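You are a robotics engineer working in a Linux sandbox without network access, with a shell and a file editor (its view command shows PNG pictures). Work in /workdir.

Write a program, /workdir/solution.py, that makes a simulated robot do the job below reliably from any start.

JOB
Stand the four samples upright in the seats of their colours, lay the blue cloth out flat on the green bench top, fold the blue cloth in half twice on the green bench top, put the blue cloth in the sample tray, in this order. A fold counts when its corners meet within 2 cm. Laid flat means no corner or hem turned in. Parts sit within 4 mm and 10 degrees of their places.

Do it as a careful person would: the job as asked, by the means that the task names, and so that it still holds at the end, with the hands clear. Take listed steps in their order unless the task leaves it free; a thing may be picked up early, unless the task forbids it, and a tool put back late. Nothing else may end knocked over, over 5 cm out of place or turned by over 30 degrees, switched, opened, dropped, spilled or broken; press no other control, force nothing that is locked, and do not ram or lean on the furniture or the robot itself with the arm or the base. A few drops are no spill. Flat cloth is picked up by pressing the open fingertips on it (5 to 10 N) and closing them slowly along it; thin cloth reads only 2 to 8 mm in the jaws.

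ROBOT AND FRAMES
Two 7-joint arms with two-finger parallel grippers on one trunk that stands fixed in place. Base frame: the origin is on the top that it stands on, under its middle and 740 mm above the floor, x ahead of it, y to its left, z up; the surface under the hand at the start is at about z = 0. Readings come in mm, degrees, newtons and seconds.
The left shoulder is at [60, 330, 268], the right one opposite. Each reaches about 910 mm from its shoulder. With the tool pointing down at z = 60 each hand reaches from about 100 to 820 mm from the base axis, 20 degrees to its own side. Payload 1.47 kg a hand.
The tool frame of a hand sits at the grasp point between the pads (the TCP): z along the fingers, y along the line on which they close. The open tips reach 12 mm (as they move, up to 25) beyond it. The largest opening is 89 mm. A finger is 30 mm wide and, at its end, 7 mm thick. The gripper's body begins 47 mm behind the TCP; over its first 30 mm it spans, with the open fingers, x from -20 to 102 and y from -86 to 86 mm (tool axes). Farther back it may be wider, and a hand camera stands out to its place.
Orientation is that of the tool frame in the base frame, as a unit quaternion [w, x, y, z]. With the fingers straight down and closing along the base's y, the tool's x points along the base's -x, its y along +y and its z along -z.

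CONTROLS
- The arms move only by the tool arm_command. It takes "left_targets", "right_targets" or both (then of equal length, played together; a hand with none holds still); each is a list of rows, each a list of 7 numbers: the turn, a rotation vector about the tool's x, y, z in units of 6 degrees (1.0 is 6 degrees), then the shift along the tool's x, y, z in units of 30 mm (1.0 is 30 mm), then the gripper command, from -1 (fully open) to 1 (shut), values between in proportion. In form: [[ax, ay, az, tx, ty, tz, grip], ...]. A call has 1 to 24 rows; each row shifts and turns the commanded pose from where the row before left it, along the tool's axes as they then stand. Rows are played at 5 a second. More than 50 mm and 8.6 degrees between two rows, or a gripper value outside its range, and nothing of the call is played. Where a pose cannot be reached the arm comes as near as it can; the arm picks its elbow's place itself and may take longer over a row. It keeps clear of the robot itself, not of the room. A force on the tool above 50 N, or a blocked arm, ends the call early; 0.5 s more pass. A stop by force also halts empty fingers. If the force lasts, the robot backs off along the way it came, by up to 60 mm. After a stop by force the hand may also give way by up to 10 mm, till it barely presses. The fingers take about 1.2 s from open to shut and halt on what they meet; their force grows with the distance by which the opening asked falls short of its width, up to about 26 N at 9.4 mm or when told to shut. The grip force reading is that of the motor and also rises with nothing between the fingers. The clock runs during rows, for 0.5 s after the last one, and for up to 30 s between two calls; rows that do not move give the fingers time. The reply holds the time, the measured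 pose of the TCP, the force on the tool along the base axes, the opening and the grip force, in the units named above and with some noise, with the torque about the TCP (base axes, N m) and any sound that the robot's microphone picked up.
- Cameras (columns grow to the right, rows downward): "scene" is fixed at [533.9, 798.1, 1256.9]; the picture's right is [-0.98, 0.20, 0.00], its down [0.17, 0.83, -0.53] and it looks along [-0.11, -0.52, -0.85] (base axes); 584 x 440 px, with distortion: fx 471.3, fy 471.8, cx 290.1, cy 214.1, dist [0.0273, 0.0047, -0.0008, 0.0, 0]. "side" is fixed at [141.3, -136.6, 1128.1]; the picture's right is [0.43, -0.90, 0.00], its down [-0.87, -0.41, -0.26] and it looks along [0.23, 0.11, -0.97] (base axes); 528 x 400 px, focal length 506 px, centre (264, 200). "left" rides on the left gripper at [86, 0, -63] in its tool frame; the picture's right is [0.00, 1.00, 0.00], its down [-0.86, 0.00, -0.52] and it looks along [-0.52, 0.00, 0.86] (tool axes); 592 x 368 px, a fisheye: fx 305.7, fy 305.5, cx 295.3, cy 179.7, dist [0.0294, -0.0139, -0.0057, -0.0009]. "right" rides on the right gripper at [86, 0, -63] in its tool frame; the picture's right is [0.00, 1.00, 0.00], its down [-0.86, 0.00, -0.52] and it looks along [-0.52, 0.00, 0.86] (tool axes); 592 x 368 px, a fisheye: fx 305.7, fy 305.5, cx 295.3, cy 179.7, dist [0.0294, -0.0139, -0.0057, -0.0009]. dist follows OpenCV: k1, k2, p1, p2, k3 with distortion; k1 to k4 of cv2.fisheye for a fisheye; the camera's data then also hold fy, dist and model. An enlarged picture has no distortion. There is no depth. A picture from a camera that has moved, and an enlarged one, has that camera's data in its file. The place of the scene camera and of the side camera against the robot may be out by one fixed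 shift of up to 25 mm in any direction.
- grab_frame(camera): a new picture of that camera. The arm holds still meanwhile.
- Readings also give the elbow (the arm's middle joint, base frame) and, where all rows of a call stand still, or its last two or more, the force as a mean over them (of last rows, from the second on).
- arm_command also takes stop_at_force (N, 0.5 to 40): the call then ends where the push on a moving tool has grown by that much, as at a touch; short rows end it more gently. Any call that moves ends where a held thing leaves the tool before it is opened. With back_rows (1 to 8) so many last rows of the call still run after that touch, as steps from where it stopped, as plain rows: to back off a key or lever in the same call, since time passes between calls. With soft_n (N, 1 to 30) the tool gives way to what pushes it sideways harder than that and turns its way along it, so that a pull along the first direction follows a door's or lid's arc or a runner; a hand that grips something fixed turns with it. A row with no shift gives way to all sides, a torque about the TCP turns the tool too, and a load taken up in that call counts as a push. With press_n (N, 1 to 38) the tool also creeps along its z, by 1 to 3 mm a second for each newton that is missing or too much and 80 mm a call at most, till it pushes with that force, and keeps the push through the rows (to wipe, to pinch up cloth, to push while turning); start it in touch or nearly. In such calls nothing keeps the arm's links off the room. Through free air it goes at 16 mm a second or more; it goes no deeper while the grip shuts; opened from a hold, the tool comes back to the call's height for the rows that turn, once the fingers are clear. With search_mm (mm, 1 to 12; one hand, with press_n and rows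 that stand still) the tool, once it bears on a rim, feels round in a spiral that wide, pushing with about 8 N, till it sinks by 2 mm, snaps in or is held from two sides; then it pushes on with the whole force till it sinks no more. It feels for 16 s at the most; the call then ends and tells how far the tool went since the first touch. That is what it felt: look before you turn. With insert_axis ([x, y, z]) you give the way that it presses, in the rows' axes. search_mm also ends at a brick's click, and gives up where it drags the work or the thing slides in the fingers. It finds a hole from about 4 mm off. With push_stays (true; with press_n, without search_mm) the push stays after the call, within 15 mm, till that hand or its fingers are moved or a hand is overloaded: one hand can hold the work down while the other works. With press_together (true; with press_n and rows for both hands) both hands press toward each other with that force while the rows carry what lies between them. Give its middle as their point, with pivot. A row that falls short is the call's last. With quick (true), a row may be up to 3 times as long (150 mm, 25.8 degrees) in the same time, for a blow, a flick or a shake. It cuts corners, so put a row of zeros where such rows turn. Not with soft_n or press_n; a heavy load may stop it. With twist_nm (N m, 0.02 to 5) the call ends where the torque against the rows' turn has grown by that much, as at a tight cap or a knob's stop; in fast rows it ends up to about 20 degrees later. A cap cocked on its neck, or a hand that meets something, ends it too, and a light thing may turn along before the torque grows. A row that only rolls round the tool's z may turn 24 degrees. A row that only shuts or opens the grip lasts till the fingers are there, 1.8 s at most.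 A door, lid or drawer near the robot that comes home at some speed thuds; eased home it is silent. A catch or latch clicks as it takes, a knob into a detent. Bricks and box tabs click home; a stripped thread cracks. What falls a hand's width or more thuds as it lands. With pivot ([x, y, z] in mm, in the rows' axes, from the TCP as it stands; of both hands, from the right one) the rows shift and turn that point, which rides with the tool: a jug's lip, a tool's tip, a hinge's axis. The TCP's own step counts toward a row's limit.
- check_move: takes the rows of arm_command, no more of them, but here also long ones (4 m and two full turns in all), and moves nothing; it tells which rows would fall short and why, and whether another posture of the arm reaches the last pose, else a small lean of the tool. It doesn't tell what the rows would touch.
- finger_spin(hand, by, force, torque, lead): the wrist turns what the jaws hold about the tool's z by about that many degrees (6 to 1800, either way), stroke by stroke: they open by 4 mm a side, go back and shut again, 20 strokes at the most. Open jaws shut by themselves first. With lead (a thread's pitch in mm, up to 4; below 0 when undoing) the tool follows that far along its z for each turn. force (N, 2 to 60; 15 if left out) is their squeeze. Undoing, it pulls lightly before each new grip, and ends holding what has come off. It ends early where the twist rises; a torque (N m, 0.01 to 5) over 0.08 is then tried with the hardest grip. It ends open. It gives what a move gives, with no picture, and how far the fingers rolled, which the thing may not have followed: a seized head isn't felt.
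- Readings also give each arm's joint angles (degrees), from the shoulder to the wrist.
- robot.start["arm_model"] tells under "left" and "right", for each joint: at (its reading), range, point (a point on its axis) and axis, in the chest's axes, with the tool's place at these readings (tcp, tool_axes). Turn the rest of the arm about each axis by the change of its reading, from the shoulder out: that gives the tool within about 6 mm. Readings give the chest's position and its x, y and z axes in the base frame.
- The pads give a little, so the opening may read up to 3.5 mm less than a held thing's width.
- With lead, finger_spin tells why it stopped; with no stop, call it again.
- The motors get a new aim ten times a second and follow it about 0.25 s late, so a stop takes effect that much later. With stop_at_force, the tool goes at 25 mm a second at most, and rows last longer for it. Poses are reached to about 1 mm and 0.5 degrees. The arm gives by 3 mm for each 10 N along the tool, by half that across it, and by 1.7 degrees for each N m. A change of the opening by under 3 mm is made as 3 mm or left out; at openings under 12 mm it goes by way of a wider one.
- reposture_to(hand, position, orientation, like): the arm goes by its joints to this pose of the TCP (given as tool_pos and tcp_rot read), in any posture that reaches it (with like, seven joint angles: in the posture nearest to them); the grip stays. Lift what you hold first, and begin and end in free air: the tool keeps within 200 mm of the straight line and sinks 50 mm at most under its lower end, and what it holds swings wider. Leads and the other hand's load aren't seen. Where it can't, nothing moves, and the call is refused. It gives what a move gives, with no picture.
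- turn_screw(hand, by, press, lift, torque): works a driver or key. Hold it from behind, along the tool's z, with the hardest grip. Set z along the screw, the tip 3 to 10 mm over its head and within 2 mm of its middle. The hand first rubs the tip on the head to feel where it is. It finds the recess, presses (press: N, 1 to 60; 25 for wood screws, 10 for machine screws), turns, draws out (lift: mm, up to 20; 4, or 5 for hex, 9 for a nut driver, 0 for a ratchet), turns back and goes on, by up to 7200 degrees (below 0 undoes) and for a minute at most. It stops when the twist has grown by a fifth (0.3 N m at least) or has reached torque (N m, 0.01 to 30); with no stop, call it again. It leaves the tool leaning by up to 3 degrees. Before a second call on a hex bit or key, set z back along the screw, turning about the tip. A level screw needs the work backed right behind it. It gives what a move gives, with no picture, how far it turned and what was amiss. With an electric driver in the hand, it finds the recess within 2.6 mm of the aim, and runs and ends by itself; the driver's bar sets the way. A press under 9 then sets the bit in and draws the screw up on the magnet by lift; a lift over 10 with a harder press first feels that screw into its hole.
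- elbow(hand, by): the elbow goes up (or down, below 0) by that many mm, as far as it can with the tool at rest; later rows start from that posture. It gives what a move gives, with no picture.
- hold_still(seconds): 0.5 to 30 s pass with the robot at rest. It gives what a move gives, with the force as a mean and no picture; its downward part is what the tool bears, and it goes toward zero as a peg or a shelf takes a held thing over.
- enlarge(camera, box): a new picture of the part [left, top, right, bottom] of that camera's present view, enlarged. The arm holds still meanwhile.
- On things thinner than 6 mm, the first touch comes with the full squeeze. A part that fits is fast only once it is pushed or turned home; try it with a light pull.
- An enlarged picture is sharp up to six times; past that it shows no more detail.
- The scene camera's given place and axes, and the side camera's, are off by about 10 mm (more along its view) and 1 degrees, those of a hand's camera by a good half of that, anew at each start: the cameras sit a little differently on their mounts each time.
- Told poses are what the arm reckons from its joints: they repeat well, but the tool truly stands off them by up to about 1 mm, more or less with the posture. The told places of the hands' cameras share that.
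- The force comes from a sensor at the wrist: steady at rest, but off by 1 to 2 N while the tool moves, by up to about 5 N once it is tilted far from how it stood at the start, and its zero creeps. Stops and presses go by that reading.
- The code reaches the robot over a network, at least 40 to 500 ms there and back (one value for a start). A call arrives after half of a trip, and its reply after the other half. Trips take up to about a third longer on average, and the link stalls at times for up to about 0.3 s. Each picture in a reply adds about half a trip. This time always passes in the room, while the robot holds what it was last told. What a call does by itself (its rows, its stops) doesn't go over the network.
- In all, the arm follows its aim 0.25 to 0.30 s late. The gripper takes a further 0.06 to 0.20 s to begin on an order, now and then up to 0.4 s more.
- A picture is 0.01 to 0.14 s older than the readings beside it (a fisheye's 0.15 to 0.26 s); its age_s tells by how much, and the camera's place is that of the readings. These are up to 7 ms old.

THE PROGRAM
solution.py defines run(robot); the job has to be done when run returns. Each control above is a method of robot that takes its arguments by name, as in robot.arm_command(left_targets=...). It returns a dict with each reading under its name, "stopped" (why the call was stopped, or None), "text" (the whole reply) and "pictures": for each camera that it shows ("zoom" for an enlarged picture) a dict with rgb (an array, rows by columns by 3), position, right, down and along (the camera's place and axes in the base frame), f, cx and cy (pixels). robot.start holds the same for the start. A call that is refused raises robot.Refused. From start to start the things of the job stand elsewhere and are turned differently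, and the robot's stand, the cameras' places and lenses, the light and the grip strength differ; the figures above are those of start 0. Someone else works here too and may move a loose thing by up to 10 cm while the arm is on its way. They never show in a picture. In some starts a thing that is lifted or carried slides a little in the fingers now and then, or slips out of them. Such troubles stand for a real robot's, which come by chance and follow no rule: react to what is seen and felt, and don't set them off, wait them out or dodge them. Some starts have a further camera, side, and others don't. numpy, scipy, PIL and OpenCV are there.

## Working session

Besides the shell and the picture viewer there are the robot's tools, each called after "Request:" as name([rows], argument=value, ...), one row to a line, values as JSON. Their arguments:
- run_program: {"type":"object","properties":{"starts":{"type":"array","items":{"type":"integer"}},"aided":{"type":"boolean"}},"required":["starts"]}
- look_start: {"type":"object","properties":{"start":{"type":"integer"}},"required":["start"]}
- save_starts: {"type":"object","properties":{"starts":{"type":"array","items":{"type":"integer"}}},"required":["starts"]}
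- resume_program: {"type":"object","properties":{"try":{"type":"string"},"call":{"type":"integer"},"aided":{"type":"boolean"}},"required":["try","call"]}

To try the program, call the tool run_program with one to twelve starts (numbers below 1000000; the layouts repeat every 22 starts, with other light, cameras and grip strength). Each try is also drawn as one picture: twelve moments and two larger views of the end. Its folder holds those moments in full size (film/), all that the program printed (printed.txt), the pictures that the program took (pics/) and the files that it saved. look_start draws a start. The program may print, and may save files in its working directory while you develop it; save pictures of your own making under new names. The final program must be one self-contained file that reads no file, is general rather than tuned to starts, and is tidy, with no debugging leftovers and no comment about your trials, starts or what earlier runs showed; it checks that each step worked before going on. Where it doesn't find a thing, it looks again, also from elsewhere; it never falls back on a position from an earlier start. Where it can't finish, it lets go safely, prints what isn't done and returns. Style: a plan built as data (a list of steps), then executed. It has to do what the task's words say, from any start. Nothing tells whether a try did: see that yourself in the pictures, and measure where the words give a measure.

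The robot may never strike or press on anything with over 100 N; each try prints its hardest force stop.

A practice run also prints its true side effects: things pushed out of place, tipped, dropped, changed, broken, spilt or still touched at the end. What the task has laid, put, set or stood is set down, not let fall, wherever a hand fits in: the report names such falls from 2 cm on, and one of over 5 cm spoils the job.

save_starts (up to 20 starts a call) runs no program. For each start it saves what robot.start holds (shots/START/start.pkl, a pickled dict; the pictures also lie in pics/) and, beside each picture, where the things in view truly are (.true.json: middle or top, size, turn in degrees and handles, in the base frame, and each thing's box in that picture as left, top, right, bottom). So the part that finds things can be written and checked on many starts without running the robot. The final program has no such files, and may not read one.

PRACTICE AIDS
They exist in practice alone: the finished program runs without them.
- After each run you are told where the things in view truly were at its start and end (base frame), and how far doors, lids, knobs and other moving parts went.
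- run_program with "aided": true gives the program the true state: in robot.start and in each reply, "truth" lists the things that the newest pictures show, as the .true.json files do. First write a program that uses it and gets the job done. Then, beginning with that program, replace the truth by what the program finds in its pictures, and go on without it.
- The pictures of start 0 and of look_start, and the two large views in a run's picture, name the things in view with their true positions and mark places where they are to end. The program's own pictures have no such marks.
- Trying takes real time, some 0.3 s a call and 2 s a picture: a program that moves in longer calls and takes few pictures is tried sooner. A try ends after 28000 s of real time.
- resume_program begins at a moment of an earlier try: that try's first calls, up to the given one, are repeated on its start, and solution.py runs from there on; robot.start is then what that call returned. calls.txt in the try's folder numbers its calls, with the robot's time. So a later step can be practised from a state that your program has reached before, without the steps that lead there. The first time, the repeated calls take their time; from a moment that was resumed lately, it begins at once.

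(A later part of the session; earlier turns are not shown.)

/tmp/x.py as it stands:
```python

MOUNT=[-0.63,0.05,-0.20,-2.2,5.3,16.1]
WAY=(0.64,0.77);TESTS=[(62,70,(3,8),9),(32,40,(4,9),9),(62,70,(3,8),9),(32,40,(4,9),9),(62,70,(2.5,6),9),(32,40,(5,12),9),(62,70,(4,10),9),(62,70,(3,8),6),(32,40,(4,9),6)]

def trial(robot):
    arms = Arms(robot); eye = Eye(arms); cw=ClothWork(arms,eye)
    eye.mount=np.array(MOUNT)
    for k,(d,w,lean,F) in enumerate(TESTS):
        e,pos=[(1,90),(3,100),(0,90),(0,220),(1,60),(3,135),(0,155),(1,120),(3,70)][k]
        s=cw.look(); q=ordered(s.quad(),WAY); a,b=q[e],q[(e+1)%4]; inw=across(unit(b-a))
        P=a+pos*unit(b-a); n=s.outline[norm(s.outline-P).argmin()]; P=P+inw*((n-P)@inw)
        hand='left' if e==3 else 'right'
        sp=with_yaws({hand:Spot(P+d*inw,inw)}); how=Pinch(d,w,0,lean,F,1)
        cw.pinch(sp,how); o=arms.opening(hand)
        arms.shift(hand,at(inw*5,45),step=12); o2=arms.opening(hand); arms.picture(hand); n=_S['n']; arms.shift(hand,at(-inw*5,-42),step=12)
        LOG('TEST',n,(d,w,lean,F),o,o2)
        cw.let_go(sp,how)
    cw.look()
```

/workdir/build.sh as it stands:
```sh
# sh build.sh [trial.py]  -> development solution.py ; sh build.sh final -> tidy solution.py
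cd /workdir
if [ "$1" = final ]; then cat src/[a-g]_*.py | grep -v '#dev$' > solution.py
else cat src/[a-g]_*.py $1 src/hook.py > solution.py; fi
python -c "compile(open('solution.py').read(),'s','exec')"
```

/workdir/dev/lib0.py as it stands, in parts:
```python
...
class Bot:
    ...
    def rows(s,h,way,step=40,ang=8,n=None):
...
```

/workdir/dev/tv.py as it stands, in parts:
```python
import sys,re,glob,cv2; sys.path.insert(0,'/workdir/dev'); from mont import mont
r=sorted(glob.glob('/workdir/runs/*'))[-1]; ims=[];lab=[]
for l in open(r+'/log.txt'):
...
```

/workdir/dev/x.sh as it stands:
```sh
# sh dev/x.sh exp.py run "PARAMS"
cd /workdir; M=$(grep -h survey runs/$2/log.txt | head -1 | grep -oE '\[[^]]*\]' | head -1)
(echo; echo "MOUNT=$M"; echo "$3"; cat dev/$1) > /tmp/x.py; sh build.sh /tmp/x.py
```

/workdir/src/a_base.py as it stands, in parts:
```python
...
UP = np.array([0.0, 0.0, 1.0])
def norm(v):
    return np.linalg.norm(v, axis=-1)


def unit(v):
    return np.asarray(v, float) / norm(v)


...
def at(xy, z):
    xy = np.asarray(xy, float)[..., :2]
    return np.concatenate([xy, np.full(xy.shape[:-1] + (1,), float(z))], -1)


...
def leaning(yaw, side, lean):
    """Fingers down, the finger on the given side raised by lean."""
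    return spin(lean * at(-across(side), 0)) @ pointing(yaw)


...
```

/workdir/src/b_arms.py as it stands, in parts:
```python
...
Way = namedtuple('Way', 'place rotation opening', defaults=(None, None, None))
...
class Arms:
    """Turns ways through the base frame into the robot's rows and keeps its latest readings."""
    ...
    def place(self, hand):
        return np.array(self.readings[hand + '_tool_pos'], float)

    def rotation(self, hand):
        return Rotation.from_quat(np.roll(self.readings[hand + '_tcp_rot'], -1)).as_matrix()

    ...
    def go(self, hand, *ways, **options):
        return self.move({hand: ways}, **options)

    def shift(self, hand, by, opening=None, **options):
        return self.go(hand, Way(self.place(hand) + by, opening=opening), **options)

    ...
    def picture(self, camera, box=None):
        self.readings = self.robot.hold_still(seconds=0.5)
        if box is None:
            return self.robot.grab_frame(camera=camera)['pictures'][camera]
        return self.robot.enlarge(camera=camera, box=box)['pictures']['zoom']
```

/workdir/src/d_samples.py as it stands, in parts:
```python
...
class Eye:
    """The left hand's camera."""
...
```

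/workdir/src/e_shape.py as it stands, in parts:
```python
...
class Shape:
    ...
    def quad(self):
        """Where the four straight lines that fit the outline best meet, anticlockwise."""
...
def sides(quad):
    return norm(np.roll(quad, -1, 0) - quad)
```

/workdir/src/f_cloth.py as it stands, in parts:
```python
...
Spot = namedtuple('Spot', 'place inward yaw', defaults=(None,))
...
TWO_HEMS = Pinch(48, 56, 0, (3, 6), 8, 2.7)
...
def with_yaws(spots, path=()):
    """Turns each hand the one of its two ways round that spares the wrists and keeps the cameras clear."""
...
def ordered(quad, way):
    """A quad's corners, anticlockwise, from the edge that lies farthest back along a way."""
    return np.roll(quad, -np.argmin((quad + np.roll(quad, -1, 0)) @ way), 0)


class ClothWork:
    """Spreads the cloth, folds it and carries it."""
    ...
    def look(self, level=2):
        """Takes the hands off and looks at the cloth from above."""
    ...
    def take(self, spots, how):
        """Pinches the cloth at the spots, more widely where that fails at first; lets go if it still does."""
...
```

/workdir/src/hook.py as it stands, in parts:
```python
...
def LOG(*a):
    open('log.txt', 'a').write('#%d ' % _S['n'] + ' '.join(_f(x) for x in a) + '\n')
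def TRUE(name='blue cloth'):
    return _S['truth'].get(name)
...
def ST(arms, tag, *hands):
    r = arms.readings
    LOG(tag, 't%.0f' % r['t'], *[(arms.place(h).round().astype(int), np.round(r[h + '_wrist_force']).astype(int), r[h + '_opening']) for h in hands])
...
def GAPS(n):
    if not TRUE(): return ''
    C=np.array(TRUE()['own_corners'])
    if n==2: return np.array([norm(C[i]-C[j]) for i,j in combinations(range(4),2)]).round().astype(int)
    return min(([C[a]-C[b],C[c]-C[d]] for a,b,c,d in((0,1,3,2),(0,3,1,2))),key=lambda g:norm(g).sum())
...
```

```bash
cd /workdir && cat src/c_tray.py src/d_samples.py
```

```text
# ---------------------------------------------------------------- the tray and its samples

def lathe(*profile):
    """A round body from (height, radius) pairs, as a list of level outlines."""
    return [at(radius * toward(np.arange(0, 360, 10)), z) for z, radius in profile]


def block(half, rounding, *heights):
    round_ = toward(np.arange(5, 360, 10))
    return [at(np.sign(round_) * (half - rounding) + rounding * round_, z) for z in heights]


FLOOR, RIM = 4, 27
TRAY_OUTLINE = np.array([[-116, -196], [116, -196], [116, 136], [-116, 136]])

# colour; sample and seat as outlines; the seat's place in the tray's frame;
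# the width and the fingertips' height at the grip; the turn after which the sample looks the same
Sample = namedtuple('Sample', 'name colour body seat_colour seat place width grip_height period')
SAMPLES = [
    Sample('end cap', 'black', lathe((4, 13), (6.5, 13), (12, 10), (22.5, 7.8), (27.5, 4.2)),
           'black', lathe((4, 3.25), (15, 3.25)), (87, -160), 17, 15, 0),
    Sample('runner', 'red', lathe((4, 9.5), (7, 9.5), (10, 8.25), (24, 8.25), (29, 12.75), (34.5, 12.75)),
           'red', lathe((4, 4.75), (25, 4.75)), (-29, -160), 25, 24, 0),
    Sample('ferrule', 'brass', lathe((9, 5.5), (15, 7), (27, 6.75), (39, 5.5), (47, 4.7)),
           'brass', lathe((4, 12), (18, 12)), (29, -160), 14, 24, 0),
    Sample('handle', 'green',
           block(13.25, 8, 4) + block(13.5, 8, 18, 34) + block(12.75, 8, 48) + lathe((48, 10), (54.5, 10)),
           'deep green', block(18, 0.5, 4, 17), (-87, -160), 27, 30, 90),
]


class Tray(namedtuple('Tray', 'origin yaw')):
    """The tray's frame: its origin is the middle of the floor, the seats lie along -y."""

    def to_base(self, points):
        return self.origin + turned(points, self.yaw)

    def to_tray(self, points):
        return turned(np.asarray(points)[..., :2] - self.origin, -self.yaw)

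    def rim(self, margin=0):
        return at(self.to_base(np.array([[-1, -1], [1, -1], [1, 1], [-1, 1]]) * [116 + margin, 136 + margin]), RIM)


def colours(view):
    """How much each pixel is of each sample's colour, and of none, taking the tray as white."""
    rgb = cv2.GaussianBlur(view.rgb.astype(np.float32), (0, 0), 0.8)
    light = rgb.min(-1)
    rgb = rgb / np.median(rgb[light >= np.percentile(light, 85)], 0) + 0.03
    r, g, b = np.moveaxis(rgb, -1, 0)
    warm, yellow = (r - g) / (r + g), (g - b) / (g + b)
    share = {'red': ramp(warm, 0.1, 0.3) * (1 - ramp(yellow, 0.15, 0.25)),
             'brass': ramp(yellow, 0.07, 0.23) * ramp(warm, -0.04, 0.02),
             'green': ramp(-warm, 0.03, 0.15), 'deep green': ramp(-warm, 0.12, 0.3)}
    share['black'] = (1 - ramp(rgb.max(-1), 0.22, 0.5)) * (1 - np.max(list(share.values()), 0))
    share['any'] = np.max(list(share.values()), 0)
    share['dark'] = 1 - rgb.min(-1)
    return share


def mid_height(body):
    return (body[0][0, 2] + body[-1][0, 2]) / 2


def match_outline(view, inside, outside, bodies, guess, yaw, reach, blur, screen=None):
    """Where, within reach, the bodies' outline best parts much of one image from little of another."""
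    level, step = mid_height(bodies[0]), blur / 3
    solids = [hull(view.cast(np.vstack(pair) @ spin(yaw * UP).T + at(guess, 0), level))
              for body in bodies for pair in zip(body, body[1:])]
    half = np.abs(np.vstack(solids) - guess).max() + 3 * blur
    stencil = Grid(guess, half, step)
    depth = depth_inside(stencil.fill(*solids), step)
    band = depth * np.exp(-(depth / blur) ** 2 / 2)
    if screen is not None:
        band *= 1 - 0.99 * stencil.fill(view.cast(screen, level))
    grid = Grid(guess, half + reach, step)
    inner, outer = (correlate(view.plan(grid, level, image), side / side.sum())
                    for image, side in ((inside, np.maximum(band, 0)), (outside, np.minimum(band, 0))))
    return grid.peak(np.where(norm(grid.points() - guess) <= reach, inner - outer, -1))


def locate(view, share, colour, bodies, guess, yaw, reach, screen=None):
    """The place of upright bodies of a colour, perhaps partly behind a screen, and their match, up to 1."""
    own = share[colour] + share['black'] * (colour == 'green')
    place, score = match_outline(view, own, share['any'], bodies, guess, yaw, reach, 3, screen)
    if norm(place - guess) > 8:
        place, score = match_outline(view, own, share['any'], bodies, place, yaw, 12, 3, screen)
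    for reach in (4, 2):
        place, _ = match_outline(view, share['dark'], share['dark'], bodies, place, yaw, reach, 1, screen)
    return place, score


def tray_outline(view):
    """The middle and the heading (up to half a turn) of the best white rectangle, and its contrast."""
    grid = Grid([250, 500], 520, 5)
    rgb = view.plan(grid, 15).astype(np.float32)
    light = rgb.min(-1)
    bench = np.median(light[rgb[..., 1] > 1.15 * rgb[..., ::2].max(-1)])
    light = ramp(light, 1.1 * bench, 1.6 * bench)
    stencil, best = Grid([0, 0], 230, 5), (None, 0, -np.inf)
    for yaw in range(0, 180, 3):
        depth = depth_inside(stencil.fill(turned(TRAY_OUTLINE - TRAY_OUTLINE.mean(0), yaw)), 5)
        inner, outer = (depth > 0) & (depth < 30), (depth < 0) & (depth > -20)
        match = correlate(light, inner / inner.sum() - outer / outer.sum())
        match[(np.abs(grid.points() - [250, 500]) > 330).any(-1)] = -np.inf
        middle, contrast = grid.peak(np.maximum(match, -1))
        if contrast > best[2]:
            best = middle, yaw, contrast
    return best


def adjust(sightings, mount, tray, places):
    """Fits the camera's mount, the tray's pose and the samples' places to the sightings.

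    A sighting is a picture, a sample's name or a seat's place in the tray, its height and the ray to it.
    """
    def unpack(x):
        return x[:6], Tray(x[6:8], x[8]), dict(zip(places, x[9:].reshape(-1, 2)))

    def errors(x):
        mount_, tray_, places_ = unpack(x)
        out = [mount_ / [0.7, 0.7, 0.7, 5, 5, 8], (x - start)[6:] / 100]
        for picture, key, level, ray in sightings:
            view = View(picture, mount_)
            place = places_[key] if key in places_ else tray_.to_base(key)
            out.append((view.cast(view.eye + view.axes @ ray, level) - place) / (norm(ray) / 700))
        return np.concatenate(out)

    start = np.r_[mount, tray.origin, tray.yaw, np.ravel(list(places.values()))]
    return unpack(least_squares(errors, start, loss='cauchy', f_scale=2).x)


def clearance(obstacles, place, rotation, opening):
    """The least distance from the points to the fingers and the gripper's body."""
    points = (obstacles - place) @ rotation
    points[:, 1] = abs(points[:, 1])
    tip, half = tip_reach(opening), opening / 2
    boxes = [((-15, half, -47), (15, half + thick, tip - back)) for back, thick in ((0, 7), (6, 13), (18, 22))]
    boxes.append(((-20, 0, -130), (102, 86, -47)))
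    return min(norm(np.maximum(0, np.maximum(low - points, points - high))).min() for low, high in boxes)


def grip_pose(sample, place, yaw, pitch):
    """The TCP's pose that has the sample's axis between the pads, with the tips at the grip's height."""
    rotation = pointing(yaw, pitch)
    return at(place, sample.grip_height + 12) - rotation[:, 2] * (tip_reach(sample.width) - 12), rotation


class Eye:
    """The left hand's camera."""

    def __init__(self, arms):
        self.arms = arms
        self.mount = np.zeros(6)
        self.lens = None

    def hover(self, spot, height, turn=0, pitch=20, nearest=300, other=None):
        """Brings the camera over a spot, or as near to it as is easy for the arm, and the other hand to its goal."""
        offset = spot - SHOULDER['left']
        spot = SHOULDER['left'] + unit(offset) * max(norm(offset), nearest)
        rotation = pointing(heading(offset) + 180 + turn, pitch)
        goals = {'left': Way(at(spot, height) - rotation @ CAMERA, rotation, WIDE)}
        self.arms.travel(goals | ({'right': other} if other else {}), 200, within=15)

    def look(self):
        self.lens = self.arms.picture('left')
        return View(self.lens, self.mount)

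    def zoom(self, point, radius):
        """An enlarged view of what lies within the radius of a point."""
        rotation = self.arms.rotation('left')
        right, down, along = (rotation @ spin([0, -31.1, 0]) @ spin(90 * UP)).T
        now = dict(self.lens, position=self.arms.place('left') + rotation @ CAMERA, right=right, down=down, along=along)
        rim = View(now, self.mount).pixels(point + at(radius * toward(np.arange(0, 360, 30)), 0))
        size = np.array(self.lens['rgb'].shape[1::-1])
        half = min(np.ptp(rim, axis=0).max(), size[1]) / 2
        middle = np.clip((rim.min(0) + rim.max(0)) / 2, half, size - half)
        return View(self.arms.picture('left', [int(v) for v in (*(middle - half), *(middle + half))]), self.mount)


class SampleWork:
    """Finds the tray and its samples, and stands each sample in its seat."""

    def __init__(self, arms, eye):
        self.arms, self.eye = arms, eye
        self.tray = None
        self.places = {}
        self.yaws = {}
        self.seated = set()

    def landmark(self, sample):
        """The colour and the bodies that are to be seen at a sample's seat."""
        if sample.name in self.seated:
            return sample.colour, [sample.body, sample.seat]
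        return sample.seat_colour, [sample.seat]

    def locate_seat(self, view, share, sample, reach):
        screen = self.tray.rim(2) if reach < 20 else None
        return locate(view, share, *self.landmark(sample), self.tray.to_base(sample.place), self.tray.yaw, reach, screen)

    def locate_loose(self, view, share, sample, reach):
        return locate(view, share, sample.colour, [sample.body], self.places[sample.name], self.yaws[sample.name], reach)

    def find_tray(self):
        """Looks for the tray from high up, and tells its ends apart by the seats."""
        for bearing, radius in ((45, 390), (75, 360), (15, 390), (45, 520)):
            self.eye.hover(SHOULDER['left'] + radius * toward(bearing), 690 if radius < 400 else 600, pitch=18)
            middle, yaw, contrast = tray_outline(self.eye.look())
            LOG('outline', middle, yaw, contrast)  #dev
            if contrast < 0.25:
                continue
            self.eye.hover(middle, 540)
            view = self.eye.zoom(at(middle, 15), 230)
            share = colours(view)
            trays = [Tray(middle - turned(TRAY_OUTLINE.mean(0), a), a) for a in (yaw, yaw + 180)]
            scores = [np.mean([locate(view, share, *self.landmark(s), tray.to_base(s.place), tray.yaw, 40)[1]
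                               for s in SAMPLES]) for tray in trays]
            LOG('ends', scores)  #dev
            if max(scores) > 0.4:
                self.tray = trays[np.argmax(scores)]
                return view
        raise Failure('the sample tray was not found')

    def survey(self):
        """Measures the tray and the loose samples from three sides, and the camera's mount with them."""
        pictures = [self.find_tray().picture]
        middle = self.tray.to_base([0, -80])
        for turn in (-85, 85):
            self.eye.hover(middle, 340, turn, nearest=220)
            pictures.append(self.eye.zoom(at(middle, 15), 165).picture)
        shares = [colours(View(picture)) for picture in pictures]
        loose = [s for s in SAMPLES if s.name not in self.seated]
        self.yaws = {s.name: self.tray.yaw for s in loose}
        self.places = {}
        for sample in loose:
            place, score = locate(View(pictures[0], self.eye.mount), shares[0], sample.colour, [sample.body],
                                  self.tray.to_base([0, -30]), self.tray.yaw, 210)
            LOG('sample', sample.name, place, score)  #dev
            if score > 0.5:
                self.places[sample.name] = place
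        for reach in (40, 6):
            sightings = []
            for picture, share in zip(pictures, shares):
                sightings += self.sight(View(picture, self.eye.mount), share, reach)
            self.eye.mount, self.tray, self.places = adjust(sightings, self.eye.mount, self.tray, self.places)
            for sample in loose:
                if sample.period and sample.name in self.places:
                    self.yaws[sample.name] = self.find_yaw(sample, pictures, shares)
        LOG('survey', len(sightings), self.eye.mount, self.tray, self.places, self.yaws)  #dev

    def sight(self, view, share, reach):
        """The lines of sight to the seats and to the loose samples that a view shows."""
        found = [(s.place, self.landmark(s)[1][0], *self.locate_seat(view, share, s, reach)) for s in SAMPLES]
        found += [(s.name, s.body, *self.locate_loose(view, share, s, reach)) for s in SAMPLES if s.name in self.places]
        return [(view.picture, key, mid_height(body), (at(place, mid_height(body)) - view.eye) @ view.axes)
                for key, body, place, score in found if score > 0.5]

    def find_yaw(self, sample, pictures, shares):
        yaws = self.tray.yaw + np.arange(0, sample.period, 10)
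        fits = [sum(match_outline(View(picture, self.eye.mount), share['green'], share['green'], [sample.body],
                                  self.places[sample.name], yaw, 4, 1.2)[1]
                    for picture, share in zip(pictures, shares)) for yaw in yaws]
        return heading(fits @ toward(yaws * 360 / sample.period)) * sample.period / 360

    def obstacles(self, held):
        """Points on everything near the tray that the hand has to keep clear of."""
        rim = self.tray.rim(-1)
        points = [*np.linspace(rim, np.roll(rim, 1, 0), 50)]
        points += [ring + at(SHOULDER['left'], 0) for ring in lathe(*((z, 70) for z in range(20, 260, 30)))]
        for sample in SAMPLES:
            if sample is not held:
                seat = self.tray.to_base(sample.place)
                for body, place in ((sample.seat, seat), (sample.body, self.places.get(sample.name, seat))):
                    points += [ring @ spin(self.tray.yaw * UP).T + at(place, 0) for ring in body]
        return np.vstack(points)

    def choose_grip(self, sample):
        """The yaw against the sample and the pitch that leave most room, both for taking and for seating it."""
        obstacles = self.obstacles(sample)
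        ends = ((self.places[sample.name], self.yaws[sample.name], sample.width + 24),
                (self.tray.to_base(sample.place), self.tray.yaw, sample.width + 8))

        def cost(grip):
            total = abs(grip[1]) / 2
            for place, yaw, opening in ends:
                pose = grip_pose(sample, place, yaw + grip[0], grip[1])
                cramped = max(0, 205 - norm(wrist('left', *pose)))
                turn = abs(twist('left', *pose))
                tight = max(0, 7 - clearance(obstacles, *pose, opening))
                total += 3 * cramped + tight ** 2 + turn / 30 + max(0, turn - 130)
            return total

        best = min(product(range(0, 360, sample.period or 10), range(0, -31, -5)), key=cost)
        LOG('grip', sample.name, best, cost(best))  #dev
        return best

    def see_seat(self, sample):
        """Looks at a seat from where the hand is: how far it is from its known place, or None."""
        known = self.tray.to_base(sample.place)
        view = self.eye.zoom(at(known, 15), 55)
        seen, score = self.locate_seat(view, colours(view), sample, 12)
        LOG('seat', sample.name, (seen - known) @ self.arms.rotation('left')[:2, :2], score)  #dev
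        return seen - known if score > 0.4 and norm(seen - known) < 9 else None

    def shift_tray(self, by):
        self.tray = Tray(self.tray.origin + by, self.tray.yaw)
        self.places = {name: place + by for name, place in self.places.items()}

    def holds(self, sample):
        return abs(self.arms.opening('left') - sample.width) < 4

    def take(self, sample, yaw, pitch):
        """Grips a standing sample and lifts it: how far along the pads it sits from their middle, or None."""
        arms, known = self.arms, self.places[sample.name]
        place, rotation = grip_pose(sample, known, yaw, pitch)
        arms.travel({'left': Way(place + 70 * UP, rotation, sample.width + 24)}, 130)
        view = self.eye.zoom(at(known, mid_height(sample.body)), 55)
        seen, score = self.locate_loose(view, colours(view), sample, 12)
        LOG('hover', sample.name, (seen - known) @ rotation[:2, :2], score)  #dev
        if score < 0.5 or norm(seen - known) > 9:
            return None
        goal = Way(place + at(seen - known, 0), rotation)
        blocked = arms.go('left', Way(goal.place + 45 * UP, rotation)) or arms.go('left', goal, stop_at_force=6)
        if not blocked and arms.settle({'left': goal}, 0.7) < 3:
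            offset = (goal.place - arms.place('left'))[:2] @ toward(yaw)
            arms.go('left', Way(opening=sample.width + 4), Way(opening=0), rows=4)
            ST(arms, 'gripped', 'left')  #dev
            if self.holds(sample):
                arms.shift('left', 65 * UP, step=20)
                return offset if self.holds(sample) else None
            arms.go('left', Way(opening=sample.width + 24), rows=4)
        arms.shift('left', 70 * UP)
        return None

    def insert(self, sample, yaw, pitch, offset):
        """Lowers the held sample into its seat, feeling for the way in if it meets the seat's top."""
        arms = self.arms
        place, rotation = grip_pose(sample, self.tray.to_base(sample.place) - offset * toward(yaw), yaw, pitch)
        arms.travel({'left': Way(place + 75 * UP, rotation)}, 0)
        moved = self.see_seat(sample)
        if moved is None:
            return False
        self.shift_tray(moved)
        place += at(moved, 0)
        over = Way(place + (sample.seat[-1][0, 2] - FLOOR + 6) * UP, rotation)
        arms.go('left', over, Way(), step=20)
        arms.settle({'left': over}, 0.5)
        if not self.holds(sample):
            return False
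        arms.go('left', Way(place - UP, rotation), step=3, stop_at_force=4)
        ST(arms, 'lowered', 'left'); LOG('   off', arms.place('left') - place)  #dev
        if arms.place('left')[2] > place[2] + 4:
            arms.go('left', Way(), rows=4, press_n=8, search_mm=4, insert_axis=(rotation.T @ -UP).tolist())
            ST(arms, 'SEARCHED', 'left'); LOG('   off', arms.place('left') - place, arms.readings['stopped'])  #dev
        return arms.place('left')[2] <= place[2] + 4

    def release(self, sample):
        self.arms.go('left', Way(opening=self.arms.opening('left') + 8), Way(), rows=3)
        self.arms.shift('left', 70 * UP, step=20)

    def stand(self, sample):
        for attempt in range(4):
            if attempt or self.tray is None:
                self.survey()
            if sample.name not in self.places:
                LOG('LOST', TRUE({'end cap': 'black end cap', 'runner': 'red runner', 'ferrule': 'brass ferrule', 'handle': 'green handle'}[sample.name]))  #dev
                raise Failure(f'the {sample.name} was not found')
            turn, pitch = self.choose_grip(sample)
            offset = self.take(sample, self.yaws[sample.name] + turn, pitch)
            if offset is not None and self.insert(sample, self.tray.yaw + turn, pitch, offset):
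                self.release(sample)
                self.seated.add(sample.name)
                del self.places[sample.name]
                self.see_seat(sample)
                return
            ST(self.arms, 'FAILED', 'left')  #dev
            if self.holds(sample):
                raise Failure('held')
            self.arms.shift('left', 60 * UP, opening=WIDE)
        raise Failure(f'the {sample.name} is not in its seat')
```

```bash
cd /workdir && cat src/e_shape.py src/hook.py; echo ------; cat dev/e35.py; echo -----; cat dev/e36.py; echo ----; cat dev/lv.sh dev/lv2.sh dev/c1.py
```

```text
# ---------------------------------------------------------------- seeing the cloth

LENGTH, BREADTH = 386, 310

# its place, the way into the cloth, the angle that the cloth fills round it, and its index in the outline
Corner = namedtuple('Corner', 'place inward angle index')
# its ends, anticlockwise, the outline along it, its length, and which of its ends are corners
Hem = namedtuple('Hem', 'ends points length cornered')


class Shape:
    """The cloth's outline on the bench; it runs anticlockwise, and is empty if no cloth is in view."""

    def __init__(self, view, level=2):
        self.grid = Grid([300, -100], 400, 1.5)
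        r, g, b = np.moveaxis(cv2.GaussianBlur(view.rgb.astype(np.float32), (0, 0), 0.8), -1, 0)
        blue = view.plan(self.grid, level, (b - g) / (r + g + b + 30))
        x, y = np.moveaxis(self.grid.points(), -1, 0)
        clear_of_mast = (x > 80) | (y < -60) & (x > -40)
        mask = cv2.morphologyEx(np.uint8((blue > 0.03) & clear_of_mast), cv2.MORPH_OPEN, np.ones((3, 3)))
        contours = cv2.findContours(mask, cv2.RETR_EXTERNAL, cv2.CHAIN_APPROX_NONE)[0]
        outlines = [self.grid.place(c[::-1, 0]) for c in contours if cv2.contourArea(c) > 2000]
        self.outline = max(outlines, key=lambda o: self.grid.fill(o)[blue > 0.12].sum(), default=np.zeros((0, 2)))
        self.mask = self.grid.fill(self.outline) if outlines else 0 * mask
        self.body = self.grid.points()[self.mask > 0]
        self.spread = len(self.body) * self.grid.step ** 2 / (LENGTH * BREADTH)

    def sample(self, image, points):
        column, row = np.moveaxis(np.clip(np.round(self.grid.cell(points)).astype(int), 0, self.grid.size - 1), -1, 0)
        return image[row, column]

    def angles(self, radius):
        """The angle that the cloth fills within a radius, at each point of the outline."""
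        disc = norm(Grid([0, 0], radius, self.grid.step).points()) <= radius
        return 360 * self.sample(correlate(self.mask.astype(np.float32), disc / disc.sum()), self.outline)

    @cached_property
    def corners(self):
        near, far = self.angles(24), self.angles(50)
        found = []
        for index in np.argsort(near + far / 2):
            place = self.outline[index]
            if near[index] + far[index] / 2 < 228 and all(norm(place - corner.place) > 30 for corner in found):
                inward = unit(self.body[norm(self.body - place) < 40].mean(0) - place)
                found.append(Corner(place, inward, far[index], index))
        return found

    def straight_run(self, corner, sense):
        """The outline from just past a corner on, forward or back, as far as it runs straight."""
        points = np.roll(self.outline, -corner.index, 0)[sense * np.arange(len(self.outline) // 2)]
        points = points[np.argmax(norm(points - corner.place) > 22):]
        for end in range(10, len(points), 2):
            bow = abs((points[:end] - points[0]) @ across(unit(points[end] - points[0])))
            if bow.max() > 5 + 0.025 * norm(points[end] - points[0]):
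                return points[:max(bow.argmax(), end - 25) + 1]
        return points

    def hems(self):
        """The straight edges that begin at what looks like one of the cloth's own corners."""
        square = []
        for corner in self.corners:
            runs = [self.straight_run(corner, sense) for sense in (1, -1)]
            if min(norm(run[-1] - run[0]) for run in runs) > 50:
                ways = [unit(run[:70][-1] - run[0]) for run in runs]
                if abs(wrap(heading(ways[1]) - heading(ways[0]) - 92)) < 17:
                    tip = runs[0][0] + ways[0] * np.linalg.solve(np.transpose(ways), runs[1][0] - runs[0][0])[0]
                    square.append((tip, runs))
        hems = []
        for tip, runs in square:
            for run, sense in zip(runs, (1, -1)):
                others = [other for other, _ in square if norm(other - run[-1]) < 35]
                ends = [tip, others[0] if others else run[-1]]
                hems.append(Hem(ends[::sense], run, norm(ends[1] - tip), [True, bool(others)][::sense]))
        return hems

    def quad(self):
        """Where the four straight lines that fit the outline best meet, anticlockwise."""
        points = cv2.boxPoints(cv2.minAreaRect(self.outline.astype(np.float32))).astype(float)
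        for width in (45, 15, 6):
            lines = []
            for a, b in zip(points, np.roll(points, -1, 0)):
                along, aside = ((self.outline - a) @ np.array([unit(b - a), across(unit(b - a))]).T).T
                near = self.outline[(abs(aside) < width) & (along > 15) & (along < norm(b - a) - 15)]
                fit = cv2.fitLine(np.vstack([near, a, b]).astype(np.float32), cv2.DIST_HUBER, 2, 0.01, 0.01)[:, 0]
                lines.append(np.r_[across(fit[:2]), -across(fit[:2]) @ fit[2:]])
            meets = np.cross(lines, np.roll(lines, 1, 0))
            points = meets[:, :2] / meets[:, 2:]
        return points

    def tips(self, quad):
        """The outline's outermost points at a quad's corners."""
        outward = [unit(unit(quad[k] - quad[k - 1]) + unit(quad[k] - quad[k - 3])) for k in range(4)]
        return np.array([self.outline[np.argmax(self.outline @ way)] + 2 * way for way in outward])

    def bluntness(self, points):
        """By how many degrees the outline near each point is blunter than a corner that lies out."""
        angles, distances = self.angles(24), norm(np.asarray(points)[:, None] - self.outline)
        return np.array([max(0, angles[some < max(30, some.min() + 5)].min() - 127) for some in distances])

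    def shortfall(self, points):
        """How far the points lie from the outline."""
        return norm(np.asarray(points)[:, None] - self.outline).min(1)


def sides(quad):
    return norm(np.roll(quad, -1, 0) - quad)


import pickle, time, traceback, os
_T0 = time.time(); _S = {'n': 0, 'truth': {}, 'pic': 0}
def _f(x):
    if isinstance(x, np.ndarray): return '[' + ','.join(_f(v) for v in x) + ']'
    if isinstance(x, (float, np.floating)): return ('%.2f' if abs(x) < 2 else '%.1f' if abs(x) < 100 else '%.0f') % x
    if isinstance(x, dict): return '{' + ' '.join('%s:%s' % (k, _f(v)) for k, v in x.items()) + '}'
    if isinstance(x, (list, tuple)): return '(' + ','.join(_f(v) for v in x) + ')'
    return str(x)
def LOG(*a):
    open('log.txt', 'a').write('#%d ' % _S['n'] + ' '.join(_f(x) for x in a) + '\n')
def TRUE(name='blue cloth'):
    return _S['truth'].get(name)
def CLOTH():
    c = TRUE()
    return c and (np.array(c['own_corners']).astype(int).tolist(), c['lies_open'], c['top_z'])
def ST(arms, tag, *hands):
    r = arms.readings
    LOG(tag, 't%.0f' % r['t'], *[(arms.place(h).round().astype(int), np.round(r[h + '_wrist_force']).astype(int), r[h + '_opening']) for h in hands])
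def CHECK(arms, paths, options):
    r = arms.readings
    if r['stopped'] and 'stop_at_force' not in options: LOG('  STOPPED', r['stopped'])
    elif not r['stopped'] and 'short' in r['text']: LOG('  TEXT', [l for l in r['text'].split(chr(10)) if 'short' in l][0][:330])
    elif not r['stopped'] and 'press_n' not in options and not any(arms.ahead.values()):
        for h, p in paths.items():
            e = norm(arms.place(h) - p[-1, :3])
            if e > 8: LOG('  short', round(e), h, p[-1, :4], np.round(r[h + '_joint angles']).astype(int))
class _Proxy:
    def __init__(s, robot):
        s._r = robot; s.start = robot.start; s.Refused = robot.Refused; s._take(robot.start)
    def _take(s, r):
        for t in r.get('truth') or []:
            if 'centre' in t: _S['truth'][t['name']] = t
    def __getattr__(s, name):
        def f(**k):
            r = getattr(s._r, name)(**k); _S['n'] += 1; s._take(r)
            if name in ('grab_frame', 'enlarge'):
                pic = r['pictures'].get('zoom') or r['pictures'][k['camera']]
                pickle.dump({'pic': pic, 'truth': dict(_S['truth']), 'state': {a: b for a, b in r.items() if a != 'pictures'}}, open('p%03d.pkl' % _S['n'], 'wb'))
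                cv2.imwrite('p%03d.jpg' % _S['n'], pic['rgb'][:, :, ::-1], [1, 93])
            return r
        return f
_run = globals().get('trial') or run
def run(robot):
    try: _run(_Proxy(robot))
    except Exception: LOG('CRASH', traceback.format_exc()[-900:])
    LOG('END real %.0f' % (time.time() - _T0))
def near_truth(p):
    if not TRUE(): return ''
    C=np.array(TRUE()['own_corners'])[:,:2]; d=norm(C-p); return '%d@%d'%(d.argmin(),d.min())
def GAPS(n):
    if not TRUE(): return ''
    C=np.array(TRUE()['own_corners'])
    if n==2: return np.array([norm(C[i]-C[j]) for i,j in combinations(range(4),2)]).round().astype(int)
    return min(([C[a]-C[b],C[c]-C[d]] for a,b,c,d in((0,1,3,2),(0,3,1,2))),key=lambda g:norm(g).sum())
def CS(tag):
    if TRUE(): LOG('  ', tag, np.array(TRUE()['own_corners']).round().astype(int))
------
ARC = ((0.1, 0.25), (0.3, 0.7), (0.5, 0.97), (0.62, 0.94), (0.74, 0.84), (0.85, 0.66), (0.94, 0.4), (0.985, 0.18))
def trial(robot):
    arms = Arms(robot); eye = Eye(arms); cw=ClothWork(arms,eye)
    eye.mount=np.array(MOUNT); cw.tail=np.array(TAIL)
    s=cw.look()
    q = ordered(s.quad(), -cw.tail)     # q0,q1 open edge; q1,q2 side at the right
    inw=unit(q[0]-q[1]); side=unit(q[2]-q[1]); how=TWO_HEMS._replace(**HOW)
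    a=q[1]+D*side; b=q[0]+D*unit(q[3]-q[0])
    spot=Spot(a+how.depth*inw,inw); end=b-SHORT*inw; R=norm(end-spot.place)/2
    path=[(at(spot.place+p*(end-spot.place),26+r*R),0) for p,r in ARC]+[(at(end,H),0)]
    spots=with_yaws({'right':spot},path)
    def REL(tag):
        C=np.array(TRUE()['own_corners']); LOG(tag,np.c_[(C[:,:2]-q[0])@np.array([inw,side]).T,C[:,2]].round().astype(int))
    if cw.take(spots,how):
        spots=cw.follow(spots,path,20); ST(arms,'landed','right'); REL('landed'); arms.picture('right')
        if LEAN:
            arms.go('right',Way(at(end,H-25)-25*leaning(spots['right'].yaw,inw,-LEAN)[:,2],leaning(spots['right'].yaw,inw,-LEAN)),step=10); REL('leaned')
        p=arms.place('right'); y=arms.rotation('right')[:,1]; y=y*np.sign(y[:2]@inw)
        arms.go('right',Way(p+y*OPEN/2*SGN,opening=OPEN),rows=6); REL('opened'); arms.picture('right')
        if SWEEP: arms.shift('right',at(inw*SWEEP,RISE),step=5); REL('swept'); arms.picture('right')
        arms.shift('right',70*UP,step=15); REL('lifted')
    s=cw.look(); q=s.quad(); LOG('FOLD',sides(q),q,GAPS(2))
-----

def trial(robot):
    arms = Arms(robot); eye = Eye(arms); cw=ClothWork(arms,eye)
    eye.mount=np.array(MOUNT)
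    for k,(d,w,lean,F) in enumerate(TESTS):
        e,pos=[(1,90),(3,100),(0,90),(0,220),(1,60),(3,135),(0,155),(1,120),(3,70)][k]
        s=cw.look(); q=ordered(s.quad(),WAY); a,b=q[e],q[(e+1)%4]; inw=across(unit(b-a))
        P=a+pos*unit(b-a); n=s.outline[norm(s.outline-P).argmin()]; P=P+inw*((n-P)@inw)
        hand='left' if e==3 else 'right'
        sp=with_yaws({hand:Spot(P+d*inw,inw)}); how=Pinch(d,w,0,lean,F,1)
        cw.pinch(sp,how); o=arms.opening(hand)
        arms.shift(hand,at(inw*5,45),step=12); o2=arms.opening(hand); arms.picture(hand); n=_S['n']; arms.shift(hand,at(-inw*5,-42),step=12)
        LOG('TEST',n,(d,w,lean,F),o,o2)
        cw.let_go(sp,how)
    cw.look()
----
# log and views of the newest run: sh dev/lv.sh [mountrun] [cols]
cd /workdir; r=$(ls -d runs/* | tail -1); cut -c1-${W:-260} $r/log.txt
M=${1:-042_start3} python dev/fz.py ${2:-3} ${PW:-430} $(grep ' look ' $r/log.txt | sed -E "s/^#([0-9]+) .*/${r#runs/}:\1/" | tail -n +${SKIP:-2}) >/dev/null
# logs and last views of the newest N runs
cd /workdir; A=""; for r in $(ls -d runs/* | tail -$1); do echo "== $r"; cut -c1-${W:-220} $r/log.txt | grep -vE 'END real' | tail -n +${T:-3}; A="$A $(grep ' look ' $r/log.txt | sed -E "s/^#([0-9]+) .*/${r#runs/}:\1/" | tail -${L:-1})"; done
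M=${M:-042_start3} python dev/fz.py ${C:-4} ${PW:-320} $A >/dev/null

def near_truth(p):
    C=np.array(TRUE()['own_corners'])[:,:2]; d=norm(C-p); return '%d@%d'%(d.argmin(),d.min())
def heap_corner(shape):
    depth=depth_inside(shape.mask,1.5); P=shape.body; d=shape.sample(depth,P)
    r=norm(P-SHOULDER['right'])
    sc=np.minimum(d,30)+0.3*P[:,0]-2*np.maximum(0,215-r)-2*np.maximum(0,150-norm(P))
    p=P[sc.argmax()]; inward=across(unit(p-SHOULDER['right']))
    return Corner(p-22*inward,inward,0,0,0)
def edges(shape):
    out=[]; K=shape.corners()
    for a,b in product(K,K):
        d=norm(b.place-a.place)
        if d<250: continue
        dev=(shape.between(a,b)-a.place)@across(unit(b.place-a.place))
        miss=[max(0,abs(d-(n-8))-12) for n in (BREADTH,LENGTH)]
        q=[max(0,abs(c.near_angle-95)-12)+max(0,abs(c.far_angle-92)-12) for c in(a,b)]
        cost=min(miss[0],miss[1]+10)+2*max(0,abs(dev).max()-12)+min(q)+0.3*max(q)
        out.append((cost,a,b,d,max(q)))
    return sorted(out,key=lambda e:e[0])
def trial(robot):
    arms = Arms(robot); eye = Eye(arms); work = SampleWork(arms, eye); cw=ClothWork(arms,eye)
    arms.move({'left': [Way(at(arms.place('left'), 380))], 'right': [PARK['right']]})
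    work.survey()
    shape=cw.look(15); tail=cw.drag(heap_corner(shape)); drags=0
    for k in range(5):
        shape=cw.look(); K=shape.corners(); E=edges(shape)
        if shape.spread>0.85:
            Q=shape.quad(); LOG('quad',sides(Q),shape.shortfall(Q))
            if shape.spread>0.95 and shape.shortfall(Q).max()<9: break
        if tail is None: tail=toward(140)
        if E and E[0][0]<25:
            c,a,b,d,q=min(E,key=lambda e:e[0]-0.04*(e[1].place+e[2].place)@tail/2); LOG('EDGE',c,d,q,near_truth(a.place),near_truth(b.place))
            cs=share_out(a,b)
            if q<8 and shape.spread>0.7:
                n=across(unit(b.place-a.place)); e=unit(cs['left'].place-cs['right'].place)
                tail=cw.lay({h:Spot(c.place-SIDE[h]*16*e+34*n,n,0) for h,c in cs.items()},ONE_HEM,True)
            else: tail=cw.lay({h:Spot(c.place+42*c.inward,c.inward,0) for h,c in cs.items()},TOP_LAYER,False)
            drags=0; continue
        a=max(K,key=lambda c:c.place@tail-0.2*c.far_angle); b=max(K,key=lambda c:norm(c.place-a.place)-0.2*c.far_angle)
        if drags and norm(a.place-b.place)>330 or norm(a.place-b.place)>420:
            LOG('ENDS',norm(a.place-b.place),near_truth(a.place),near_truth(b.place))
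            tail=cw.lay({h:Spot(c.place+42*c.inward,c.inward,0) for h,c in share_out(a,b).items()},TOP_LAYER,False); drags=0
        else:
            LOG('DRAG',norm(a.place-b.place),near_truth(a.place)); tail=cw.drag(a); drags+=1
    else: cw.look()
```

View /workdir/start0/pics/000_scene.png

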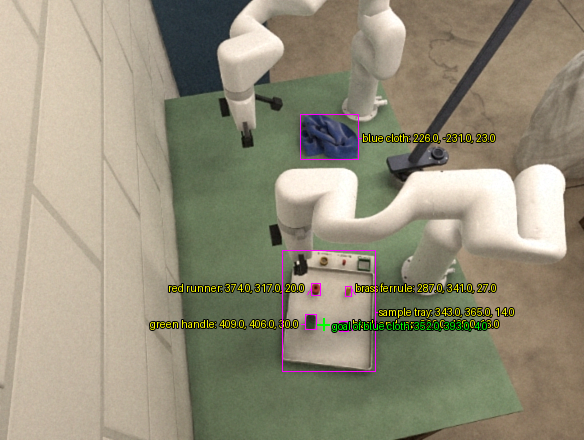

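```bash
cd /workdir && cat runs/062_start3/log.txt | cut -c1-250; grep -E "^(TAIL|D=|HOW|MOUNT)" -r solution.py | head; ls runs | tail -12; sh dev/x.sh e35.py 042_start3 "TAIL=(-0.64,-0.77); D=90; SHORT=62; H=37; LEAN=0; OPEN=60; SGN=1; SWEEP=0; RISE=0; HOW=dict(depth=62,width=70,lean=(3,8),force=7,least=2.7)"
```

```text
#5 look 0.52 (((235,-80,7),(479,-279,1),(482,-279,1),(243,-77,6)),0.51,14.0)
#10 pinched t297 ([502,-185,25],[2,-2,7],4.0)
#11 landed t302 ([328,-40,34],[-1,1,2],4.0)
#11 landed [[0,1,5],[-70,13,17],[-72,16,5],[-4,7,5]]
#14 opened [[0,-2,2],[0,8,14],[-10,8,23],[-3,5,1]]
#17 lifted [[0,-2,2],[0,8,14],[-6,6,16],[-3,5,1]]
#23 look 0.26 (((236,-81,2),(242,-74,14),(246,-79,16),(243,-78,1)),0.26,22.0)
#23 FOLD [156,200,156,192] [[239,-80.5],[356,-183],[484,-28.4],[361,67.6]] [15,17,8,7,14,15]
#23 END real 64
MOUNT=[-0.63,0.05,-0.20,-2.2,5.3,16.1]
053_start3
054_start3
055_start3
056_start3
057_start3
058_start3
059_start3
060_start3
061_start3
062_start3
063_start3
064_start3
```

Request:
resume_program(try="059_start3", call=134, aided=true)

```text
start 3: the program ran to its end; ended at 318 s after 23 calls; force stops 0; side effects: none; picture: runs/065_start3/film.png
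truly, at the start (base frame, mm): green handle middle [58.0, 554.0, 30.0], turned -161.0 degrees; red runner middle [31.0, 646.0, 20.0], turned -161.0 degrees; brass ferrule middle [114.0, 680.0, 27.0], turned -161.0 degrees; black end cap middle [141.0, 589.0, 16.0], turned -161.0 degrees; blue cloth middle [171.0, -41.0, 23.0], its own corners [[192.0, -47.0, 9.0], [187.0, -146.0, 29.0], [211.0, -95.0, 53.0], [71.0, 73.0, 2.0]], 23% lying open; green bench top top [295.0, 245.0, 0.0], turned -90.0 degrees; sample tray top [95.0, 599.0, 4.0], turned -161.0 degrees; sample tray middle [85.0, 627.0, 14.0], turned -161.0 degrees
truly, at the end (base frame, mm): green handle middle [58.0, 554.0, 30.0], turned -161.0 degrees; red runner middle [31.0, 646.0, 20.0], turned -161.0 degrees; brass ferrule middle [114.0, 680.0, 27.0], turned -161.0 degrees; black end cap middle [141.0, 589.0, 16.0], turned -161.0 degrees; blue cloth middle [359.0, -59.0, 4.0], its own corners [[236.0, -78.0, 4.0], [277.0, -81.0, 44.0], [298.0, -118.0, 25.0], [243.0, -75.0, 4.0]], 26% lying open; green bench top top [295.0, 245.0, 0.0], turned -90.0 degrees; sample tray top [95.0, 599.0, 4.0], turned -161.0 degrees
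```

```bash
cd /workdir && cat runs/065_start3/log.txt | cut -c1-250; cat dev/mont.py | head -30; cd runs/065_start3; ls *.jpg; python - <<'E'
import cv2,glob,numpy as np
fs=sorted(glob.glob('p*.jpg'))
ims=[cv2.imread(f) for f in fs]
ims=[cv2.resize(i,(int(i.shape[1]*270/i.shape[0]),270)) for i in ims]
W=1300; rows=[];r=[];w=0
for i in ims:
    if w+i.shape[1]>W: rows.append(r);r=[];w=0
    r.append(i);w+=i.shape[1]
rows.append(r)
out=np.vstack([np.pad(np.hstack(r),((0,0),(0,W-sum(i.shape[1] for i in r)),(0,0))) for r in rows])
cv2.imwrite('/workdir/v/m.png',out)
E
```

```text
#5 look 0.52 (((235,-80,7),(479,-279,1),(482,-279,1),(243,-77,6)),0.51,14.0)
#10 pinched t297 ([493,-177,27],[0,-2,8],7.6)
#11 landed t301 ([338,-50,34],[-1,0,2],5.6)
#11 landed [[3,1,6],[-91,16,13],[-91,13,9],[-2,9,5]]
#14 opened [[2,1,4],[-31,24,44],[-71,10,25],[-2,7,4]]
#17 lifted [[2,1,4],[-31,25,44],[-71,10,25],[-2,7,4]]
#23 look 0.26 (((236,-78,4),(277,-81,44),(298,-118,25),(243,-75,4)),0.26,44.0)
#23 FOLD [156,200,156,193] [[239,-77.6],[354,-184],[483,-31.1],[364,69.8]] [57,77,8,47,53,73]
#23 END real 77
import sys,cv2,numpy as np,os
def mont(files,out,cols=3,w=592,labels=None):
    ims=[]
    for k,f in enumerate(files):
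        im=cv2.imread(f) if isinstance(f,str) else f
        im=cv2.resize(im,(w,int(im.shape[0]*w/im.shape[1])),interpolation=cv2.INTER_AREA if w<im.shape[1] else cv2.INTER_CUBIC)
        lab=labels[k] if labels else (os.path.basename(f)[:-4] if isinstance(f,str) else str(k))
        cv2.putText(im,lab,(4,16),0,0.5,(0,0,255),1)
        ims.append(im)
    rows=[]
    for i in range(0,len(ims),cols):
        r=ims[i:i+cols]; h=max(x.shape[0] for x in r)
        r=[np.pad(x,((0,h-x.shape[0]),(0,0),(0,0))) for x in r]
        r+= [np.zeros((h,w,3),np.uint8)]*(cols-len(r))
        rows.append(np.hstack(r))
    cv2.imwrite(out,np.vstack(rows))
if __name__=='__main__':
    os.path.exists(sys.argv[1]) and sys.argv[1] not in sys.argv[4:] and os.remove(sys.argv[1])
    mont([f for f in sys.argv[4:] if os.path.exists(f)],sys.argv[1],int(sys.argv[2]),int(sys.argv[3]))
p003.jpg
p005.jpg
p013.jpg
p016.jpg
p021.jpg
p023.jpg
```

View /workdir/v/m.png

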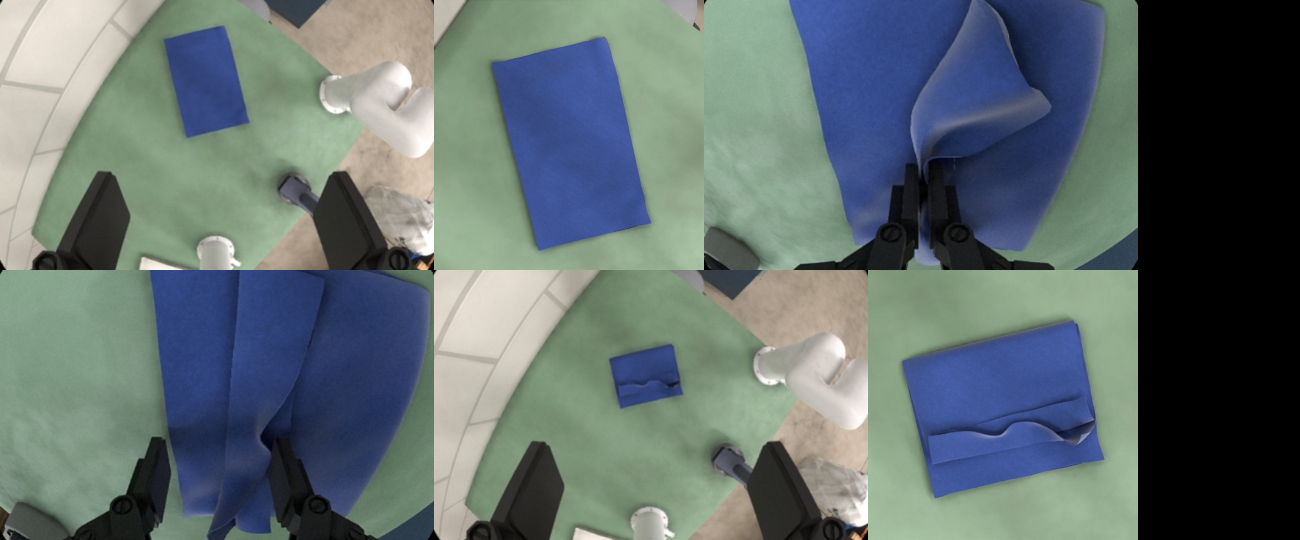

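```bash
cd /workdir && cat > dev/all.py <<'E'
# montage of all pictures of a run: python dev/all.py run height [skip list]
import cv2,glob,numpy as np,sys
runs=sorted(glob.glob('/workdir/runs/*'))[-int(sys.argv[1]):]; H=int(sys.argv[2]); pick=eval(sys.argv[3]) if len(sys.argv)>3 else None
ims=[]
for r in runs:
    fs=sorted(glob.glob(r+'/p[0-9]*.jpg'))
    if pick: fs=[fs[k] for k in pick if -len(fs)<=k<len(fs)]
    for f in fs:
        i=cv2.imread(f); i=cv2.resize(i,(int(i.shape[1]*H/i.shape[0]),H),interpolation=cv2.INTER_AREA)
        cv2.putText(i,r[-10:-7]+':'+f[-7:-4],(3,13),0,0.45,(0,255,255),1); ims.append(i)
W=1300; rows=[];r=[];w=0
for i in ims:
    if w+i.shape[1]>W: rows.append(r);r=[];w=0
    r.append(i);w+=i.shape[1]
rows.append(r)
cv2.imwrite('/workdir/v/m.png',np.vstack([np.pad(np.hstack(r),((0,0),(0,W-sum(i.shape[1] for i in r)),(0,0))) for r in rows]))
E
cat > dev/e37.py <<'E'
ARC = ((0.1, 0.25), (0.3, 0.7), (0.5, 0.97), (0.62, 0.94), (0.74, 0.84), (0.85, 0.66), (0.94, 0.4), (0.985, 0.18),(1,0))
def trial(robot):
    arms = Arms(robot); eye = Eye(arms); cw=ClothWork(arms,eye)
    eye.mount=np.array(MOUNT); cw.tail=np.array(TAIL)
    s=cw.look()
    q = ordered(s.quad(), -cw.tail)     # q0,q1 open edge; q1,q2 side at the right
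    inw=unit(q[0]-q[1]); side=unit(q[2]-q[1]); how=TWO_HEMS._replace(**HOW)
    a=q[1]+D*side; b=q[0]+D*unit(q[3]-q[0])
    spot=Spot(a+how.depth*inw,inw); end=b-SHORT*inw; R=norm(end-spot.place)/2
    spots=with_yaws({'right':spot},[(at(end,0),0)]); yaw=spots['right'].yaw
    def pose(p,z,lean,opening=None):
        rot=leaning(yaw,inw,-lean); return Way(at(p,z)-25*rot[:,2],rot,opening)
    ways=[pose(spot.place+p*(end-spot.place),r*R+H*p,LEAN*min(1,p/0.62)) for p,r in ARC]
    def REL(tag):
        C=np.array(TRUE()['own_corners']); LOG(tag,np.c_[(C[:,:2]-q[0])@np.array([inw,side]).T,C[:,2]].round().astype(int))
    if cw.take(spots,how):
        LOG(arms.go('right',*ways,step=20)); ST(arms,'landed','right'); REL('landed'); arms.picture('right')
        p=arms.place('right'); y=arms.rotation('right')[:,1]; y=y*np.sign(y[2])
        arms.go('right',Way(p+y*OPEN/2,opening=OPEN),rows=6); REL('opened'); arms.picture('right')
        arms.shift('right',at(inw*SWEEP,RISE),step=8); REL('swept')
        arms.shift('right',70*UP,step=15); REL('lifted')
    s=cw.look(); q=s.quad(); LOG('FOLD',sides(q),GAPS(2))
E
sh dev/x.sh e37.py 042_start3 "TAIL=(-0.64,-0.77); D=90; SHORT=62; H=16; LEAN=40; OPEN=40; SWEEP=70; RISE=15; HOW=dict(depth=62,width=70,lean=(3,8),force=7,least=2.7)"
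```

```text
(no output)
```

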